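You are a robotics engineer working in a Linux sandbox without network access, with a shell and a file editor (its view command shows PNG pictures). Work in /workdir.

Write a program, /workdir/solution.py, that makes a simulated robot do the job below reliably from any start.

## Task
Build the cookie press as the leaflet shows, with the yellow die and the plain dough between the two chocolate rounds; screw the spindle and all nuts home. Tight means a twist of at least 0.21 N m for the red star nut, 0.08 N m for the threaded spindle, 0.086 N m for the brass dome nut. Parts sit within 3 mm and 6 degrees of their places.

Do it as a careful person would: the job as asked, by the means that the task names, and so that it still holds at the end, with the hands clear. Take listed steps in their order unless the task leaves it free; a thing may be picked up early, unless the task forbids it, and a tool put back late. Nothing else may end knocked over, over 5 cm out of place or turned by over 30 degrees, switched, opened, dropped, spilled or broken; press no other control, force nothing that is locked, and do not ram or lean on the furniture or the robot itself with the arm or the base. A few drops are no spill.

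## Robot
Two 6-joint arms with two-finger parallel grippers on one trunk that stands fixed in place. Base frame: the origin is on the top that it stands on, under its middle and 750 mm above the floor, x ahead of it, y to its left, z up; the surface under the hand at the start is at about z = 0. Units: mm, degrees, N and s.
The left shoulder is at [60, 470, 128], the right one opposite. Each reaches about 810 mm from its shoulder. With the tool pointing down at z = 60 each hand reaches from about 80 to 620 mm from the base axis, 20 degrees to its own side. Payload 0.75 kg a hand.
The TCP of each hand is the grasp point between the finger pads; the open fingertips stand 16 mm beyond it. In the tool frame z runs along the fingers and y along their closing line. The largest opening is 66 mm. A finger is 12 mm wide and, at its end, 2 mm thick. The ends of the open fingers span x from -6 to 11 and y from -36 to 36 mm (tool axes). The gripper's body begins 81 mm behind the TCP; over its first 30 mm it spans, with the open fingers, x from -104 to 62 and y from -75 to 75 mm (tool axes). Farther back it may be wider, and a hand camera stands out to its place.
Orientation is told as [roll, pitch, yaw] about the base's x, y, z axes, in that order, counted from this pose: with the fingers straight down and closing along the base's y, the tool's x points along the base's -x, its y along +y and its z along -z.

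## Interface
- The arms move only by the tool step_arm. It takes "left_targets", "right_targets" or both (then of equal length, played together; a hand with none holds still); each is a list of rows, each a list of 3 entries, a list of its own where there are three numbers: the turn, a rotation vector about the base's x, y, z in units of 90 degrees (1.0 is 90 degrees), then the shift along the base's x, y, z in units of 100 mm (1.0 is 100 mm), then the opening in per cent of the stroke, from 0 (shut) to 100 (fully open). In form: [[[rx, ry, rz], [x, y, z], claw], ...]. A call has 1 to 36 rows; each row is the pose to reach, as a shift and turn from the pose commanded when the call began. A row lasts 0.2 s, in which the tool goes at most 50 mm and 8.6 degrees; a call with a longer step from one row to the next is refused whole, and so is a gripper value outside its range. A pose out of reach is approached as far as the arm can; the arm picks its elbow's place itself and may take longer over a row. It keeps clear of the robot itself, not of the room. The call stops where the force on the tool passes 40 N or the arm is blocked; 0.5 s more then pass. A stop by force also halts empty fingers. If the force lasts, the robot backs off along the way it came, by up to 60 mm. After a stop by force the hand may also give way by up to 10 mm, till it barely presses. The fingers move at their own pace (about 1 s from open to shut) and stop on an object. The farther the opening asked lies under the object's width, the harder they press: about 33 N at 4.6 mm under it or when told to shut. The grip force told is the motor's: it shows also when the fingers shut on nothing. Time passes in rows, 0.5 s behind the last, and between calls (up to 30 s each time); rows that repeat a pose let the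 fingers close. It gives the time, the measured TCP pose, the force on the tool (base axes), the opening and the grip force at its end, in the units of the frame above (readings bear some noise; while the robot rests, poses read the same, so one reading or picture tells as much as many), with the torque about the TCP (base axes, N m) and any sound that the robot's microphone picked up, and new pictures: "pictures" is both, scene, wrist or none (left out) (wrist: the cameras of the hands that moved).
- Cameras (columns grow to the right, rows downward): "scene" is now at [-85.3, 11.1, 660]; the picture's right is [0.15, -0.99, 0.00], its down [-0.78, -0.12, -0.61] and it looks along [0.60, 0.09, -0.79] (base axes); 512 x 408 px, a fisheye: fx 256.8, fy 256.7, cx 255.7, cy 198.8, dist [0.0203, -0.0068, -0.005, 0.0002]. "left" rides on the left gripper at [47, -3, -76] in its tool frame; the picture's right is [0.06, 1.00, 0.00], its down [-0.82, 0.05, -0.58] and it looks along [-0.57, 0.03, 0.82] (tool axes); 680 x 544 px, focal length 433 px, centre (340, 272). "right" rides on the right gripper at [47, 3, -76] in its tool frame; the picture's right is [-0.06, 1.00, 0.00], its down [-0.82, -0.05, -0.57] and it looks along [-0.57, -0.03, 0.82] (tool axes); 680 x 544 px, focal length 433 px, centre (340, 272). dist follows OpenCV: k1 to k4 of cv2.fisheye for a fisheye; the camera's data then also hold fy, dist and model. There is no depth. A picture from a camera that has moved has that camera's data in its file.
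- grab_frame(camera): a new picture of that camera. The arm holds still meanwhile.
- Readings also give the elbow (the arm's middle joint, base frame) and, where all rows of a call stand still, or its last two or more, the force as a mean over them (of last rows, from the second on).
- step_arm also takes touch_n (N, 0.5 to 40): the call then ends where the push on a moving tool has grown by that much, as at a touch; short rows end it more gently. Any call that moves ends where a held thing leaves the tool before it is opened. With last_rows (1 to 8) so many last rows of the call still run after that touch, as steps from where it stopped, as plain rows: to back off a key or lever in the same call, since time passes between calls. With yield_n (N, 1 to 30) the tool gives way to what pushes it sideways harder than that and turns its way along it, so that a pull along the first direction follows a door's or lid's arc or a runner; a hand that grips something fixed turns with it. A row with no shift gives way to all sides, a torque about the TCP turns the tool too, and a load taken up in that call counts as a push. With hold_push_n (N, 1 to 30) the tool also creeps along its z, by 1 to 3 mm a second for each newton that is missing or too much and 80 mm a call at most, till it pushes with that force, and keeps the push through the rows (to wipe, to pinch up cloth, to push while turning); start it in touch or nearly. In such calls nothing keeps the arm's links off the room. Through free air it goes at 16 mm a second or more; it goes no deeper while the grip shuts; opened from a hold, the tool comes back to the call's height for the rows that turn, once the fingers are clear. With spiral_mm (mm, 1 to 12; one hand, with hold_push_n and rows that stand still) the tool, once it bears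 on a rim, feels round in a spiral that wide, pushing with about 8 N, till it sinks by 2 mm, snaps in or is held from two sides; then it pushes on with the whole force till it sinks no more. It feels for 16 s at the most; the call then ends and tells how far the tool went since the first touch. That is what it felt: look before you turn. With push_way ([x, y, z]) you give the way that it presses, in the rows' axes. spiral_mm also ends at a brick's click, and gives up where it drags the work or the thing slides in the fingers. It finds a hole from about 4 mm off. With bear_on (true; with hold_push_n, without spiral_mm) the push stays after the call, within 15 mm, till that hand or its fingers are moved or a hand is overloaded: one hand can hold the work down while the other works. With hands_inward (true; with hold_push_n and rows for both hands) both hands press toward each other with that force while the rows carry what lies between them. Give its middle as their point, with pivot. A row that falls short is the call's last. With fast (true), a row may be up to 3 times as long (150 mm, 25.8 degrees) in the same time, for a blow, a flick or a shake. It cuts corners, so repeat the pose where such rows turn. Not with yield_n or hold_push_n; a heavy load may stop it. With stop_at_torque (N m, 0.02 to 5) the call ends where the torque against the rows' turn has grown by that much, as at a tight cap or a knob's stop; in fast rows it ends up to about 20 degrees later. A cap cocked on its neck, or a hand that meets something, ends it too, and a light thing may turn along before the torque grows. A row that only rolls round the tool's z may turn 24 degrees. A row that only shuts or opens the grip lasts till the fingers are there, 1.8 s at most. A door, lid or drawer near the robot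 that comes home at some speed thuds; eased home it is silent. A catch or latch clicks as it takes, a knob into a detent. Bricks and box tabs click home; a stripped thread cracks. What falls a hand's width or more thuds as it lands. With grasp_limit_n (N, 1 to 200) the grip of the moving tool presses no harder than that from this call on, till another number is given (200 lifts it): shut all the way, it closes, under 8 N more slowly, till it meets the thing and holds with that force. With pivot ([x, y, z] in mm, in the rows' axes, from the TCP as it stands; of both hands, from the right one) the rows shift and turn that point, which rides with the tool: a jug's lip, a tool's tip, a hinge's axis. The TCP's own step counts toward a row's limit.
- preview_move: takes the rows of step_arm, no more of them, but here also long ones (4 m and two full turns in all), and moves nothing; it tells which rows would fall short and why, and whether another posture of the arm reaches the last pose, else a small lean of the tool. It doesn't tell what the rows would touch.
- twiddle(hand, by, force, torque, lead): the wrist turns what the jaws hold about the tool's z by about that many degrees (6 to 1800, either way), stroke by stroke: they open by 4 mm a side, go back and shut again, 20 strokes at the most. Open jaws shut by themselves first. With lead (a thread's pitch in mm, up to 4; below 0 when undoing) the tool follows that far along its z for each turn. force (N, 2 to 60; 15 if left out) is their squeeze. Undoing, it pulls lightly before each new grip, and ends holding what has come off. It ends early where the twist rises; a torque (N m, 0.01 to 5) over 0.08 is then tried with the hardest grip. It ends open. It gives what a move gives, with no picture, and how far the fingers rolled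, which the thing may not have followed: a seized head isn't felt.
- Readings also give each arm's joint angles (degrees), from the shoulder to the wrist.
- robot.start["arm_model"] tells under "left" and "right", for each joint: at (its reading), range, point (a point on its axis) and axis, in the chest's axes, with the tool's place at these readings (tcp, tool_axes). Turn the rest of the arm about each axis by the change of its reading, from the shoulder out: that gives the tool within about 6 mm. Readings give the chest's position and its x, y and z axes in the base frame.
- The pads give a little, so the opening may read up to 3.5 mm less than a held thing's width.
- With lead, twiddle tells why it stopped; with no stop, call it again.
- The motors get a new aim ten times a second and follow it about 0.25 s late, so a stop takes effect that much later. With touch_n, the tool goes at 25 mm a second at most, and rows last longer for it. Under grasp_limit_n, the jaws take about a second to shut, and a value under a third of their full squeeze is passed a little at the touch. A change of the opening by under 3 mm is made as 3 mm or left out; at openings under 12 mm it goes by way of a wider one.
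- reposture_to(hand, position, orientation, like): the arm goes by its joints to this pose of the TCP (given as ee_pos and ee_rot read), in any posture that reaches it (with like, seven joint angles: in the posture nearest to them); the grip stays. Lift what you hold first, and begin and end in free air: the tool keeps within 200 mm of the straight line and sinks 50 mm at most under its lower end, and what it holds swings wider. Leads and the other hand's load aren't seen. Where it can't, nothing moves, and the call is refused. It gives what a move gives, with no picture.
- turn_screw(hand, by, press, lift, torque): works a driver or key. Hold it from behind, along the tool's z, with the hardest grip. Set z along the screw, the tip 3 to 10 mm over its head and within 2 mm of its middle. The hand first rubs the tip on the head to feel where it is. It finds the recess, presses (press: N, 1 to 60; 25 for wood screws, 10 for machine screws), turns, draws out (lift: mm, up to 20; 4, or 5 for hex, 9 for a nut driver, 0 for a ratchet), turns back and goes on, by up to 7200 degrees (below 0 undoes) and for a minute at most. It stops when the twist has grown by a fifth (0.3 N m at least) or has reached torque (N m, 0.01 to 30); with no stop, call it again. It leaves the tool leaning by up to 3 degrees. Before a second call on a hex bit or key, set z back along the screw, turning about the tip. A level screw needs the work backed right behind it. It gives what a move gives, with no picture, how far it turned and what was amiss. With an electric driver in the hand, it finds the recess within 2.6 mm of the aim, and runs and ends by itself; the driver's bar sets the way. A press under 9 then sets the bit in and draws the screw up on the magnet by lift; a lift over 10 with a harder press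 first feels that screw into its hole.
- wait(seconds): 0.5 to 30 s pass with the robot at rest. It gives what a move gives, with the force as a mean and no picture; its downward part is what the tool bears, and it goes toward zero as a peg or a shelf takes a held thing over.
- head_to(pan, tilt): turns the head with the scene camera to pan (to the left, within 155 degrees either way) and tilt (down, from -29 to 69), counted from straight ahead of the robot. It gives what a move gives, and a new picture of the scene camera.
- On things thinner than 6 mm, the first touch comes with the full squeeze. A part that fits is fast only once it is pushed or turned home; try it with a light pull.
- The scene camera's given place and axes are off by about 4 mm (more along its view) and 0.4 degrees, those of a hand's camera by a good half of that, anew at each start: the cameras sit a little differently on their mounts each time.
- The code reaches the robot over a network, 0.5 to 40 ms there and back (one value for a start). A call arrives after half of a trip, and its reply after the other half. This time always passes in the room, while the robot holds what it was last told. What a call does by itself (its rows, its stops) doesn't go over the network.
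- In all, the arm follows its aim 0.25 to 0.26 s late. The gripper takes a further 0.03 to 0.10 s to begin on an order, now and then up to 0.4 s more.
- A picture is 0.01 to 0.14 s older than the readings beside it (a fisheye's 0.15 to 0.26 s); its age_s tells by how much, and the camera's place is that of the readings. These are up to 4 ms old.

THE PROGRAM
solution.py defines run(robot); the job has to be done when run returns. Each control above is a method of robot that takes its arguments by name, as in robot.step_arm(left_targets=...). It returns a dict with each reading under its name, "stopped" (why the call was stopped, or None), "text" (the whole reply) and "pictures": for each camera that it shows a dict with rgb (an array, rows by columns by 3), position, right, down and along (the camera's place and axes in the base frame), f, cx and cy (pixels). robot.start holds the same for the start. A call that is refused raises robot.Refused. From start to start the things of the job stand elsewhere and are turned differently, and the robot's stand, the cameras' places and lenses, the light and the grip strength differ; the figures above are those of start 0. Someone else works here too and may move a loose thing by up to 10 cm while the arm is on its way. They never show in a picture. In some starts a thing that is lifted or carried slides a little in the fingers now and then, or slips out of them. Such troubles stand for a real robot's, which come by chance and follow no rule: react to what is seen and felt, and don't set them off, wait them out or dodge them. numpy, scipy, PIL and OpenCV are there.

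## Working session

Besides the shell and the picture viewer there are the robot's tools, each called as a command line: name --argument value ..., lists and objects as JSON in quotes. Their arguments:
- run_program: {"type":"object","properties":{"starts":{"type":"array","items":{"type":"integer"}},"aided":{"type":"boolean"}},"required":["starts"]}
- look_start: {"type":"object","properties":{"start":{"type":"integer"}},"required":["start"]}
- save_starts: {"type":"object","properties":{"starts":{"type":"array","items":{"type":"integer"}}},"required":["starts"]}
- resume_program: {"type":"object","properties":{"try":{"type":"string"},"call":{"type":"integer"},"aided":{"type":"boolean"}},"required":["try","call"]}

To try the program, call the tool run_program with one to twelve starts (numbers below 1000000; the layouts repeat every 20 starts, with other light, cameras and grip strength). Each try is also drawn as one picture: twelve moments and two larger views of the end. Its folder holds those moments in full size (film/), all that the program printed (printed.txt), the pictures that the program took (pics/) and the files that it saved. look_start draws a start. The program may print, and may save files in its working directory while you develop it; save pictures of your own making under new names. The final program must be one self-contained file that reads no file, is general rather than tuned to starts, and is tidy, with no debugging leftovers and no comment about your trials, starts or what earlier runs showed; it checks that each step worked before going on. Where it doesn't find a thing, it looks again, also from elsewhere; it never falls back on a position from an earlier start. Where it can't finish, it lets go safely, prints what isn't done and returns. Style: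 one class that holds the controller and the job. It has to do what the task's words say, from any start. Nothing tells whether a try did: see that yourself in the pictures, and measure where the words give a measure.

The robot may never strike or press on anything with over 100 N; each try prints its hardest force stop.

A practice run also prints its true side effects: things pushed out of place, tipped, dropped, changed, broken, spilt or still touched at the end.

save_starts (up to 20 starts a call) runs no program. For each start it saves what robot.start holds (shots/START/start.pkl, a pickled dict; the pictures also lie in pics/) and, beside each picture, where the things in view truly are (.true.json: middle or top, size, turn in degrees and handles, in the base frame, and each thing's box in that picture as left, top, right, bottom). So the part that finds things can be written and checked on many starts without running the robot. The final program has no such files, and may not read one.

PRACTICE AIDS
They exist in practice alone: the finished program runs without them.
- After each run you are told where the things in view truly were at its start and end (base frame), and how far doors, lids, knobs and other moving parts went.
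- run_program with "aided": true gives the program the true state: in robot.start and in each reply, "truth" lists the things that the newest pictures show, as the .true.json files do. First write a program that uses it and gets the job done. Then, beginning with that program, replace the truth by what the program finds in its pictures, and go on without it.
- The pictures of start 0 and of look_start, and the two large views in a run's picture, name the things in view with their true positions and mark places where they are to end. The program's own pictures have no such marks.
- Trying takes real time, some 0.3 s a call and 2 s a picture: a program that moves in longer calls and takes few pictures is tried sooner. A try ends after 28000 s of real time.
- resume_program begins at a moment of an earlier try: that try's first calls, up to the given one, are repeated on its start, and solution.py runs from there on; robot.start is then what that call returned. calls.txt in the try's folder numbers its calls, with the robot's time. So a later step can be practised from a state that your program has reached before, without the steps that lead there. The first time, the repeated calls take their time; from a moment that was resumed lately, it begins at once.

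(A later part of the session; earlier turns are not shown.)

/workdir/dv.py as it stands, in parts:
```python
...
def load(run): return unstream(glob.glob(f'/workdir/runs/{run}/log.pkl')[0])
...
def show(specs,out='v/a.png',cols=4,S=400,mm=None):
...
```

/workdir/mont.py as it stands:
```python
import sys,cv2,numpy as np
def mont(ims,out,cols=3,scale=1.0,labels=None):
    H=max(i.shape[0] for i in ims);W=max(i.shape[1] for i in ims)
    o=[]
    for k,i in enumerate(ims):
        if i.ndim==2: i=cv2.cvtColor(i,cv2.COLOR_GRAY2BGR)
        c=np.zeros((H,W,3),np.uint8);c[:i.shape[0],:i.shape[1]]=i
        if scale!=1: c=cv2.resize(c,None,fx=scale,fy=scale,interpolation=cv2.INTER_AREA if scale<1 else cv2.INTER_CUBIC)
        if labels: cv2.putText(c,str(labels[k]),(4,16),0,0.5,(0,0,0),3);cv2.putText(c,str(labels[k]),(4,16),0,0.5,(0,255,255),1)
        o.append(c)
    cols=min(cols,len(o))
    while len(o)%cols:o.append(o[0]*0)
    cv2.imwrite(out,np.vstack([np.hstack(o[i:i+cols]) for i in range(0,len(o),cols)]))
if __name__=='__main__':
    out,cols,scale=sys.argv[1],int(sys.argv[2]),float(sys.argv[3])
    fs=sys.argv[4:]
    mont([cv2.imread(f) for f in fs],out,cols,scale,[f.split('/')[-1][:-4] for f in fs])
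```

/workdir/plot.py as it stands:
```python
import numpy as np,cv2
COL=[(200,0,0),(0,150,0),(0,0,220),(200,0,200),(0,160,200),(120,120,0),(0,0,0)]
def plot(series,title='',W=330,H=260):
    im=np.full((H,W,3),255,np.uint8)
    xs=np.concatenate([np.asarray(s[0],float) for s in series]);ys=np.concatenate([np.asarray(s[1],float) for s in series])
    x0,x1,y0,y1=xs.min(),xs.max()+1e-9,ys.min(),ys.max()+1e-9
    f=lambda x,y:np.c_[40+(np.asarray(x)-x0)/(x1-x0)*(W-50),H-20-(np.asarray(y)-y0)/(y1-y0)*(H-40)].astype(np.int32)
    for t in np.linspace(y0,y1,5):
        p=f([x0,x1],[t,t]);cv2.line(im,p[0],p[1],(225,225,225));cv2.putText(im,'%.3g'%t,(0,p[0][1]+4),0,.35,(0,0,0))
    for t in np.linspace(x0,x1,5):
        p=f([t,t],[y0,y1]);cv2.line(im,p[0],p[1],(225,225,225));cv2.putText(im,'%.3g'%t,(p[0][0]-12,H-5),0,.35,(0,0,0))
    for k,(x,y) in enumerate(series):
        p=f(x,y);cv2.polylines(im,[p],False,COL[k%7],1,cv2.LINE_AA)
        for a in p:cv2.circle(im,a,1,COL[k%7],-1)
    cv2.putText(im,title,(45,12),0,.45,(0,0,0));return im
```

```bash
cd /workdir; ./sm 032 16
```

```text
== 032_start60 -1@72 0@205 -1@283 1@283 2@360 3@420 4@485 5@562 6@620 7@675 8@726 9@788 10@868 11@947 12@1005 13@1268 14@1483 15@1754 16@1807 
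[710 1064s] SETBACK star nut 1 something is in the way to the star nut 1
The cookie press is built.
== 032_start63 -1@72 0@226 -1@293 1@293 2@356 3@465 4@822 5@889 6@955 7@1017 8@1076 9@1137 
[208 374s] SETBACK yellow die something is in the way to the yellow die
[285 493s] SETBACK cup forced slip
[323 585s] SETBACK cup forced slip
[360 656s] SETBACK cup forced slip
[663 1160s] SETBACK spacer 1 forced slip
[741 1293s] SETBACK spacer 1 stopped in row 2 (left hand): the held thing left the tool; the commanded pose is now the measured one
[772 1409s] SETBACK spacer 1 the spacer 1 cannot be gripped
[782 1441s] SETBACK spacer 1 the spacer 1 cannot be gripped
[793 1475s] SETBACK spacer 1 the spacer 1 cannot be gripped
[803 1503s] SETBACK spacer 1 the spacer 1 cannot be gripped
Gave up: the spacer 1 cannot be gripped. Not in place: spacer 1, spacer 2, bridge, star nut 1, star 
== 032_start68 -1@71 0@159 -1@237 1@237 2@304 3@486 4@689 5@817 6@891 7@962 8@1030 9@1103 10@1189 11@1275 12@1341 13@1565 14@1784 
[192 337s] SETBACK yellow die the grip on the yellow die failed
[228 402s] SETBACK yellow die forced slip
[299 511s] SETBACK cup forced slip
[333 588s] SETBACK yellow die forced slip
[398 711s] SETBACK barrel forced slip
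[1264 1807s] SETBACK spindle forced slip
RuntimeError: step takes too long
RuntimeError: step takes too long

== 032_start72 -1@70 0@159 -1@284 1@284 2@357 3@430 4@611 5@679 6@740 7@799 8@862 9@982 10@1071 11@1226 12@1285 13@1549 14@1781 15@2072 16@2138 
[97 188s] SETBACK dish forced slip
[128 260s] replanned True
[235 416s] SETBACK yellow die the yellow die is not on its seat
[260 457s] SETBACK cup forced slip
[522 883s] SETBACK piston forced slip
[671 1107s] SETBACK spacer 2 forced slip
[808 1312s] SETBACK star nut 1 forced slip
The cookie press is built.
== 032_start76 -1@71 0@216 -1@290 1@290 
[156 314s] SETBACK cradle forced slip
[189 391s] replanned False
[189 391s] SETBACK cradle the cradle has slid in the fingers
[189 391s] SETBACK cradle there is no place to put the cradle down
[189 391s] SETBACK cradle there is no place to put the cradle down
[189 391s] SETBACK cradle there is no place to put the cradle down
[189 391s] SETBACK cradle there is no place to put the cradle down
The hands are not yet clear: there is no place to put the cradle down.
The hands are not yet clear: there is no place to put the cradle down.
== 032_start94 -1@70 0@151 -1@223 1@223 2@296 3@355 4@436 5@504 6@560 7@676 8@739 9@800 10@884 11@961 12@1072 13@1268 14@1554 15@1822 16@1875 
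[342 573s] SETBACK plain dough the plain dough is no longer there
[627 988s] SETBACK bridge stopped in row 5 (left hand): the held thing left the tool; the commanded pose is now the measured one
[917 1328s] SETBACK star nut 2 something is in the way to the star nut 2
[934 1361s] SETBACK star nut 2 something is in the way to the star nut 2
The cookie press is built.
```

```bash
cd /workdir && ./lv 032_start68 | awk -F'[][ ]' '$2>=1262' | grep -Ev "feel|settle|trim|review|travel" | cut -c1-150 | awk 'NR<26 || /SETB|Err/'; echo; ./lv 032_start76 | awk -F'[][ ]' '$2>=156 && $2<190' | grep -Ev "feel|settle|trim|review|travel" | cut -c1-150 | head -30
```

```text
[1262 1804s] FORCED spindle
[1264 1807s] SETBACK spindle forced slip
[1270 1820s] fit base 0.74 [0.04 -0.74 0.33 0.15 -0.75 0.02] [171.25 65.76 -0.3]
[1270 1820s] locate base 0.72
[1270 1820s] locate spindle 0
[1274 1830s] search spindle 0.48 [507.07 382.05 11.92] 80.0 {80: 0.48}
[1278 1840s] search spindle 0.47 [505.64 382.12 12.19] 80.0 {90: 0.35,80: 0.47}
[1278 1840s] within spindle [-190.08 -416.14 -175.93] 81.3
[1280 1846s] option left 41 -50 1.13 0.74 [1. 19. 24. -41. 37. -92.] [-19. 27. 7. -58. 56. 108.]
[1280 1846s] option left 41 50 0.82 0.67 [-0. 19. 23. -40. 37. 87.] [-18. 31. -1. -54. 65. -69.]
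[1280 1846s] option left 41 -60 0.84 0.79 [-3. 19. 18. -22. 41. -111.] [-16. 34. 1. -64. 69. 119.]
[1280 1846s] option left 41 60 0.74 0.7 [-4. 20. 17. -22. 41. 68.] [-15. 34. 1. -64. 69. -60.]
[1282 1854s] fit spindle 0.49 [0.02 -1.85 0.01 0.01 0. -1.9] [530.4 345.83 5.1]
[1289 1862s] gripped spindle 25.9 32.8
[1292 1870s] fit spindle 0.7 [0.6 -0.33 -0.63 1. -1.75 0.23] [480.3 183.65 53.86]
[1294 1872s] fit spindle 0.74 [0.03 0.15 -0.18 0.39 -0.14 -0.04] [466.31 163.55 70.98]
[1296 1875s] fit spindle 0.73 [0.36 0.37 0.02 0.39 -0.31 -0.05] [487.82 159.07 71.6]
[1296 1875s] fit holder 0.8 [-1.4 -1.21 -0.07 0.01 -0. -0.] [477.24 180.95 10.17]
[1309 1890s] stir 1.5 [0.78 -0.34 -0.85]
[1311 1892s] entered spindle 5.4 [2.43 0.47 18.65 0.12 -0.25 0.13]
[1312 1895s] stir 1.5 [0.9 0.39 -2.2]
[1315 1898s] lowered spindle [3.36 0.75 0.46 0.26 -0.74 0.15]
[1320 1906s] fit spindle 0.77 [-0.23 -0.47 0.81 -0.17 0.79 -0.16] [480.37 181.22 11.44]
[1320 1906s] locate spindle 0.23
[1324 1916s] search spindle 0.22 [464.74 153.16 43.03] 0.0 {90: 0.16,0: 0.22}
RuntimeError: step takes too long

[156 314s] SETBACK cradle forced slip
[160 326s] fit base 0.86 [0.8 -0.64 -0.6 -0.33 0.4 -0.63] [164.39 54.01 -1.66]
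[160 326s] locate base 0.87
[160 326s] locate cradle 0
[165 340s] search cradle 0.66 [325.27 362.06 16.63] 0.0 {0: 0.66}
[169 352s] search cradle 0.76 [325.64 360.35 16.98] 0.0 {0: 0.76}
[169 352s] within cradle [321.79 127.15 -38.16] 0.1
[169 352s] within cradle [321.79 127.15 -38.16] 0.1
[171 356s] option left 66.0 0 0.74 0.68 [-20. -0. 42. 0. 50. -81.] [-77. 20. 5. -0. 67. 62.]
[171 356s] option left 66.0 -10 0.79 inf [-27. -0. 42. 13. 50. -98.] False
[171 356s] option left 66.0 10 0.76 inf [-32. -0. 42. 13. 51. 78.] False
[171 356s] option left 66.0 -20 0.85 inf [-34. 1. 43. 26. 53. -113.] False
[171 356s] option left 66.0 20 0.75 inf [-39. 2. 42. 25. 54. 64.] False
[171 356s] within cradle [321.79 127.15 -38.16] 0.1
[173 363s] fit cradle 0.57 [-0.26 -0.06 0.58 0.01 -0. -0.89] [325.37 360.29 12.56]
[182 373s] gripped cradle 58.0 32.5
[185 383s] fit cradle 0.76 [1.41 -0.08 2.94 -1.05 4.47 0.68] [168.65 53.92 225.03]
[187 387s] fit cradle 0.82 [-0.2 0.13 0.29 0.98 0.69 -0.01] [226.7 42.68 214.04]
[189 391s] fit cradle 0.85 [0.01 -0.11 0.47 1.31 0.53 0.13] [168.2 112.4 211.25]
[189 391s] fit base 0.85 [-0.4 -0.13 0.19 -0.01 0.02 0.07] [164.21 53.96 -1.52]
[189 391s] replanned False
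[189 391s] SETBACK cradle the cradle has slid in the fingers
[189 391s] SETBACK cradle there is no place to put the cradle down
[189 391s] SETBACK cradle there is no place to put the cradle down
[189 391s] SETBACK cradle there is no place to put the cradle down
[189 391s] SETBACK cradle there is no place to put the cradle down
[189 391s] STATE end call 189
```

```bash
cd /workdir && ./lv 032_start60 | awk -F'[][ ]' '$2>=701 && $2<=712' | cut -c1-170; echo;  ./lv 032_start94 | awk -F'[][ ]' '$2>=908 && $2<=934' | cut -c1-170 | grep -v "travel\|option"; echo; ./lv 032_start63 | awk -F'[][ ]' '$2>=200 && $2<=214' | cut -c1-170 | grep -v "travel\|option\|review"; ./lv 032_start68 | awk -F'[][ ]' '$2>=183 && $2<=203' | cut -c1-170 | grep -v "travel\|option\|review"
```

```text
[701 1053s] roll q6 55 [108.4 70.6 199.1] [-0.3 -0.6] [0.1,-0.1,5.9] T 0.1 26.6 ([109,71,202],161,0)
[702 1054s] roll q6 79 [108.4 70.6 199.] [-0.2 -0.6] [0.5,-3.3,6.6] T 0.08 26.6 ([109,71,202],137,0)
[703 1054s] roll q6 103 [108.4 70.5 198.9] [-0.1 -0.5] [0.5,-2.1,4] T 0.12 26.6 ([109,71,202],113,0)
[704 1055s] roll q6 127 [108.5 70.5 198.8] [0. -0.5] [0.9,-1.6,4.2] T 0.07 26.6 ([109,71,202],89,0)
[705 1056s] roll q6 151 [108.4 70.2 198.5] [-0. -0.5] [0.7,-2.8,4.9] T 0.11 26.6 ([109,71,201],65,0)
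[706 1057s] roll q6 166 [108.4 70.2 198.5] [-0. -0.5] [0.5,-4.5,7.3] T 0.1 26.6 ([109,71,201],51,0)
[710 1064s] feel [0.76 0.5 -21.28 0.59 0.02 -0.02] 4.2 [0.3,-9.5,2.6] 45.8
[710 1064s] SETBACK star nut 1 something is in the way to the star nut 1
[712 1066s] travel left 18 2 [-73. 14. -16. -8. 96. -63.]

[908 1318s] roll q6 77 [213.9 22.4 198.9] [0.6 -0.8] [0,0.8,1.4] T 0.11 26.8 ([220,22,202],151,0)
[909 1318s] roll q6 101 [214.2 22.1 198.8] [1.1 -0.6] [1.2,-2.8,6.8] T 0.06 26.8 ([220,22,202],127,0)
[910 1319s] roll q6 125 [214.2 21.7 198.5] [1.5 -0.6] [1.1,-2.3,5.5] T 0.08 26.8 ([220,22,202],103,0)
[911 1320s] roll q6 149 [214.1 21.6 198.4] [1.4 -0.7] [2.5,-6.6,8.2] T 0.08 26.8 ([220,22,201],79,0)
[912 1321s] roll q6 163 [213.9 21.5 198.4] [1.4 -0.7] [0,-0.1,1.5] T 0.1 26.8 ([220,22,201],65,0)
[916 1327s] feel [1.63 -0.08 -8.1 -0.62 0.12 -0.13] 0.0 [2.2,-6.4,3.7] 45.8
[917 1328s] feel [1.65 0.15 -6.13 -0.08 0.08 -0.05] 4.0 [2.7,-11.1,4.1] 45.8
[917 1328s] SETBACK star nut 2 something is in the way to the star nut 2
[923 1342s] fit base 0.9 [-0. 0.21 -0.7 0.03 0.02 -0.07] [155.53 49.32 -1.08]
[923 1342s] locate base 0.9
[927 1350s] fit star nut 2 0.87 [0.12 -1.22 0.32 0.41 0.91 0.07] [213.58 21.29 193.22]
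[927 1350s] within star nut 2 [-0.33 0.45 7.97] 0.7
[929 1354s] review star nut 2 0.94
[929 1354s] within star nut 2 [-0.33 0.45 7.97] 0.7
[931 1358s] fit star nut 2 0.8 [-0.07 0.52 0.07 0. 0. -0.04] [213.5 21.81 193.29]
[933 1360s] feel [0.12 -2.12 -14.63 -0.36 -0.05 0.14] 0.0 [3.9,-10.5,4.8] 41.6
[934 1361s] feel [0.88 -1.81 -12.4 0.51 0.1 -0.17] 4.5 [4,-10.9,2.9] 41.6
[934 1361s] SETBACK star nut 2 something is in the way to the star nut 2

[201 361s] within yellow die [-79.87 -143.15 -13.13] 0.0
[204 370s] fit yellow die 0.81 [0.73 0.49 -0.51 -0.02 0.02 -0.13] [266.37 -210.96 9.82]
[206 372s] feel [3.69 3.35 -7.04 0.76 -0.37 -0.19] 0.0 [-0.9,-1.5,1] 58.8
[207 373s] feel [1.58 0.14 -4.12 0.41 -0.3 -0.12] 1.6 [-4,-5.6,12.6] 58.8
[208 374s] feel [-1.62 -2.89 -4.37 -0.52 0.47 -0.02] 4.4 [-4.8,-3.8,14.9] 58.8
[208 374s] SETBACK yellow die something is in the way to the yellow die
[214 383s] fit cup 0.89 [0.15 0.24 -0.22 0.1 0.16 -0.01] [345.67 -68.07 10.27]
[214 383s] locate cup 0.89
[183 327s] settle [-2.79 -1.11 -1.77 -0.15 0.25 -0.01]
[184 328s] settle [-2.53 -1.07 -1.71 -0.24 0.52 -0.32]
[185 329s] settle [-1.93 -0.64 -1.51 -0.12 0.46 -0.31]
[186 330s] settle [5.67 1.73 4.65 0.39 -1.69 0.1]
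[187 331s] settle [5.29 1.19 4.36 0.1 -1.15 0.16]
[188 332s] settle [2.31 -0.96 3.37 -0.22 0.01 0.04]
[189 333s] settle [4.16 -0.09 2.94 -0.05 -0.46 0.06]
[190 334s] settle [1.65 0.28 0.97 0.36 -0.11 -0.36]
[191 335s] settle [0.9 0.65 0.84 0.4 0.02 0.05]
[192 337s] gripped yellow die 7.9 32.8
[192 337s] SETBACK yellow die the grip on the yellow die failed
[198 348s] fit cup 0.91 [0.57 0.05 -1.49 0.43 -0.29 0.04] [385.36 -211.16 8.95]
[198 348s] locate cup 0.91
[202 357s] fit yellow die 0.0 [0.76 0.59 0.14 -0.06 0.04 0.85] [314.5 -358.59 9.75]
```

```bash
cd /workdir
./lv 032_start68 | awk -F'[][ ]' '$2>=172 && $2<=183' | cut -c1-170 | grep -v "travel\|option\|review"; ./lv 032_start63 | awk -F'[][ ]' '$2>=214 && $2<=232' | cut -c1-170 | grep -v "travel\|option\|review"; cat > /tmp/a.py <<'E'
from dv import *
show([('032_start63','yellow',204,204),('032_start63','yellow',214,226),('032_start68','yellow',170,180)],cols=3,S=450,mm=130)
for run,a,b in (('032_start63',200,212),('032_start68',172,194)):
    log=load(run)
    for i in range(a,b):
        r=log[i][2];print(i,r['right_ee_pos'],r['right_ee_rot'],r['right_ft_force'],[(t['centre'],t['tilt']) for t in r.get('truth') or [] if 'yellow' in t['name']])
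E
./py /tmp/a.py
```

```text
[173 318s] feel [2.33 1.93 -10.9 0.47 -0.93 -0.48] 0.0 [1.7,2.2,4.6] 59.0
[174 319s] feel [0.95 1.18 -2.97 0.21 -0.38 -0.36] 0.0 [2.1,-0.1,0.5] 59.0
[175 320s] feel [-0.88 -0. -2.14 -0.06 0.05 -0.3] 0.9 [-1.9,-0.8,8.7] 59.0
[176 321s] feel [-1.17 -0.01 -1.84 -0.07 0.05 -0.2] 2.0 [-5.2,-1.7,13.1] 59.0
[177 322s] feel [-1.69 0.07 -1.95 -0.1 0.15 -0.11] 3.3 [-5.6,-1.9,15.5] 59.0
[178 323s] feel [-2.07 -0.24 -1.84 -0.19 0.12 -0.02] 4.4 [-7.1,-3.1,19.6] 59.2
[178 323s] settle [-2.07 -0.24 -1.84 -0.19 0.12 -0.02]
[179 324s] settle [-2.11 -0.07 -1.87 -0.14 0.24 -0.01]
[180 324s] settle [-2.28 0.1 -1.63 0.15 -0.06 0.33]
[181 325s] settle [-2.77 -0.86 -1.84 -0.1 0.06 0.39]
[182 326s] settle [-3. -1.01 -1.88 -0.16 0.25 0.39]
[183 327s] settle [-2.79 -1.11 -1.77 -0.15 0.25 -0.01]
[214 383s] fit cup 0.89 [0.15 0.24 -0.22 0.1 0.16 -0.01] [345.67 -68.07 10.27]
[214 383s] locate cup 0.89
[218 391s] fit yellow die 0.02 [-0.89 0.35 0.06 -0.03 -0.01 0.01] [265.48 -210.61 9.89]
[220 395s] fit yellow die 0.02 [-1.12 0.35 -0.24 0.06 -0.07 0.06] [265.26 -210.61 9.58]
[222 399s] fit yellow die 0.02 [-0.6 0.6 -0.22 -0.07 -0.18 -1.73] [265.77 -210.36 9.6]
[222 399s] locate yellow die 0
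[226 405s] search yellow die 0.84 [296.73 -228.56 14.44] 0.0 {0: 0.84}
[230 416s] search yellow die 0.88 [296.11 -229.28 14.86] 0.0 {20: 0.74,0: 0.88}
[230 416s] within yellow die [-49.63 -161.2 -12.82] 0.0
[230 416s] within yellow die [-49.63 -161.2 -12.82] 0.0
[232 418s] within yellow die [-49.63 -161.2 -12.82] 0.0
200 [254.6, -399.6, 263.6] [-0.3, -1.4, 2.3] [-0.2, 0.4, 0.5] [([267.0, -211.0, 15.0], 0)]
201 [254.6, -399.6, 263.6] [-0.3, -1.4, 2.3] [0.6, -0.4, -0.3] [([267.0, -211.0, 15.0], 0)]
202 [254.6, -399.7, 263.7] [-0.3, -1.4, 2.3] [0.4, 0.5, 1.0] [([267.0, -211.0, 15.0], 0)]
203 [261.3, -210.7, 75.6] [-0.8, -10.9, 47.8] [1.2, -0.3, 2.5] [([267.0, -211.0, 15.0], 0)]
204 [260.8, -210.3, 75.2] [-0.8, -10.9, 48.0] [0.6, -0.1, 2.7] [([267.0, -211.0, 15.0], 0)]
205 [263.0, -207.5, 53.5] [-0.9, -11.0, 48.0] [1.3, 0.6, 3.4] [([289.0, -232.0, 15.0], 0)]
206 [262.9, -207.4, 40.5] [-0.9, -10.7, 48.0] [-0.9, -1.5, 1.0] [([289.0, -232.0, 15.0], 0)]
207 [264.9, -204.2, 37.6] [-0.7, -11.0, 47.9] [-4.0, -5.6, 12.6] [([291.0, -230.0, 14.0], 0)]
208 [267.8, -201.3, 37.9] [-0.6, -12.2, 47.8] [-4.8, -3.8, 14.9] [([294.0, -226.0, 14.0], 0)]
209 [268.1, -201.2, 38.1] [-0.6, -12.3, 47.8] [-1.8, -0.7, 7.6] [([294.0, -226.0, 14.0], 0)]
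210 [268.7, -200.4, 38.4] [-0.6, -12.5, 47.7] [0.3, 0.9, 4.1] [([298.0, -228.0, 15.0], 0)]
211 [309.4, -111.1, 133.8] [-0.8, -11.5, 55.1] [-3.2, -5.5, -1.7] [([298.0, -229.0, 15.0], 0)]
172 [305.6, -361.9, 52.7] [1.3, -7.4, 17.4] [0.1, 0.9, 2.6] [([337.0, -372.0, 15.0], 0)]
173 [307.5, -363.7, 42.2] [1.3, -7.1, 17.0] [1.7, 2.2, 4.6] [([337.0, -372.0, 15.0], 0)]
174 [308.9, -363.3, 34.2] [1.3, -7.7, 16.8] [2.1, -0.1, 0.5] [([337.0, -372.0, 15.0], 0)]
175 [310.7, -362.3, 33.3] [1.4, -8.2, 16.7] [-1.9, -0.8, 8.7] [([339.0, -371.0, 15.0], 1)]
176 [311.0, -362.3, 33.0] [1.4, -8.2, 16.6] [-5.2, -1.7, 13.1] [([339.0, -371.0, 15.0], 3)]
177 [311.5, -362.4, 33.1] [1.4, -8.3, 16.5] [-5.6, -1.9, 15.5] [([339.0, -371.0, 15.0], 3)]
178 [311.9, -362.1, 33.0] [1.5, -8.3, 16.4] [-7.1, -3.1, 19.6] [([340.0, -371.0, 15.0], 3)]
179 [311.9, -362.3, 33.0] [1.4, -8.4, 16.4] [-3.2, -3.6, 18.1] [([340.0, -371.0, 16.0], 4)]
180 [312.1, -362.4, 32.8] [1.2, -8.0, 16.1] [-4.2, -4.5, 18.2] [([340.0, -371.0, 16.0], 6)]
181 [312.6, -361.5, 33.0] [1.4, -8.2, 16.0] [-0.1, -0.6, 18.0] [([340.0, -370.0, 15.0], 3)]
182 [312.8, -361.4, 33.0] [1.4, -8.4, 16.0] [2.6, -1.4, 17.5] [([340.0, -370.0, 15.0], 2)]
183 [312.6, -361.3, 32.9] [1.4, -8.4, 16.4] [2.3, -0.8, 19.4] [([340.0, -369.0, 15.0], 3)]
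184 [312.3, -361.4, 32.8] [1.4, -8.7, 16.7] [3.5, -0.7, 20.7] [([340.0, -369.0, 16.0], 4)]
185 [311.7, -361.8, 32.6] [1.3, -8.6, 16.7] [1.3, -1.7, 18.7] [([340.0, -369.0, 18.0], 11)]
186 [304.5, -363.7, 26.8] [1.5, -6.4, 16.3] [1.2, -1.8, 10.9] [([323.0, -382.0, 33.0], 90)]
187 [304.8, -363.3, 27.0] [1.6, -7.0, 16.2] [4.7, 0.8, -0.2] [([323.0, -382.0, 33.0], 90)]
188 [307.6, -361.5, 27.8] [1.5, -8.2, 16.3] [6.0, 0.9, -2.0] [([324.0, -381.0, 32.0], 90)]
189 [305.8, -362.2, 28.3] [1.5, -7.7, 16.3] [-0.2, -0.1, -4.1] [([324.0, -381.0, 32.0], 90)]
190 [308.2, -362.6, 30.2] [1.0, -7.9, 16.8] [-3.3, -1.2, -1.2] [([324.0, -381.0, 32.0], 90)]
191 [308.9, -363.0, 30.3] [0.9, -8.0, 16.4] [-0.6, -0.7, -4.6] [([324.0, -381.0, 32.0], 90)]
192 [309.6, -363.8, 31.2] [0.6, -8.2, 16.5] [1.1, -0.7, 0.0] [([333.0, -359.0, 33.0], 91)]
193 [309.7, -363.7, 31.3] [0.6, -8.2, 16.5] [1.7, -0.5, 0.5] [([333.0, -359.0, 33.0], 91)]
```

View /workdir/v/a.png

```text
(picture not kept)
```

```bash
cd /workdir && ls && wc -l src/*.py
```

```text
ba0.py
ba1.py
build.py
dev_log.py
dv.py
ed.py
exp
fake.py
lg.py
lint.py
lv
mk.py
mont.py
pics
plot.py
py
runs
shots
sm
solution.py
src
start0
v
   210 src/10_geom.py
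   100 src/15_body.py
    88 src/20_parts.py
   107 src/25_catalogue.py
   260 src/30_vision.py
   169 src/35_search.py
   118 src/40_calib.py
   301 src/50_arms.py
   180 src/60_look.py
   370 src/70_handle.py
   223 src/80_job.py
     4 src/90_run.py
  2130 total
```

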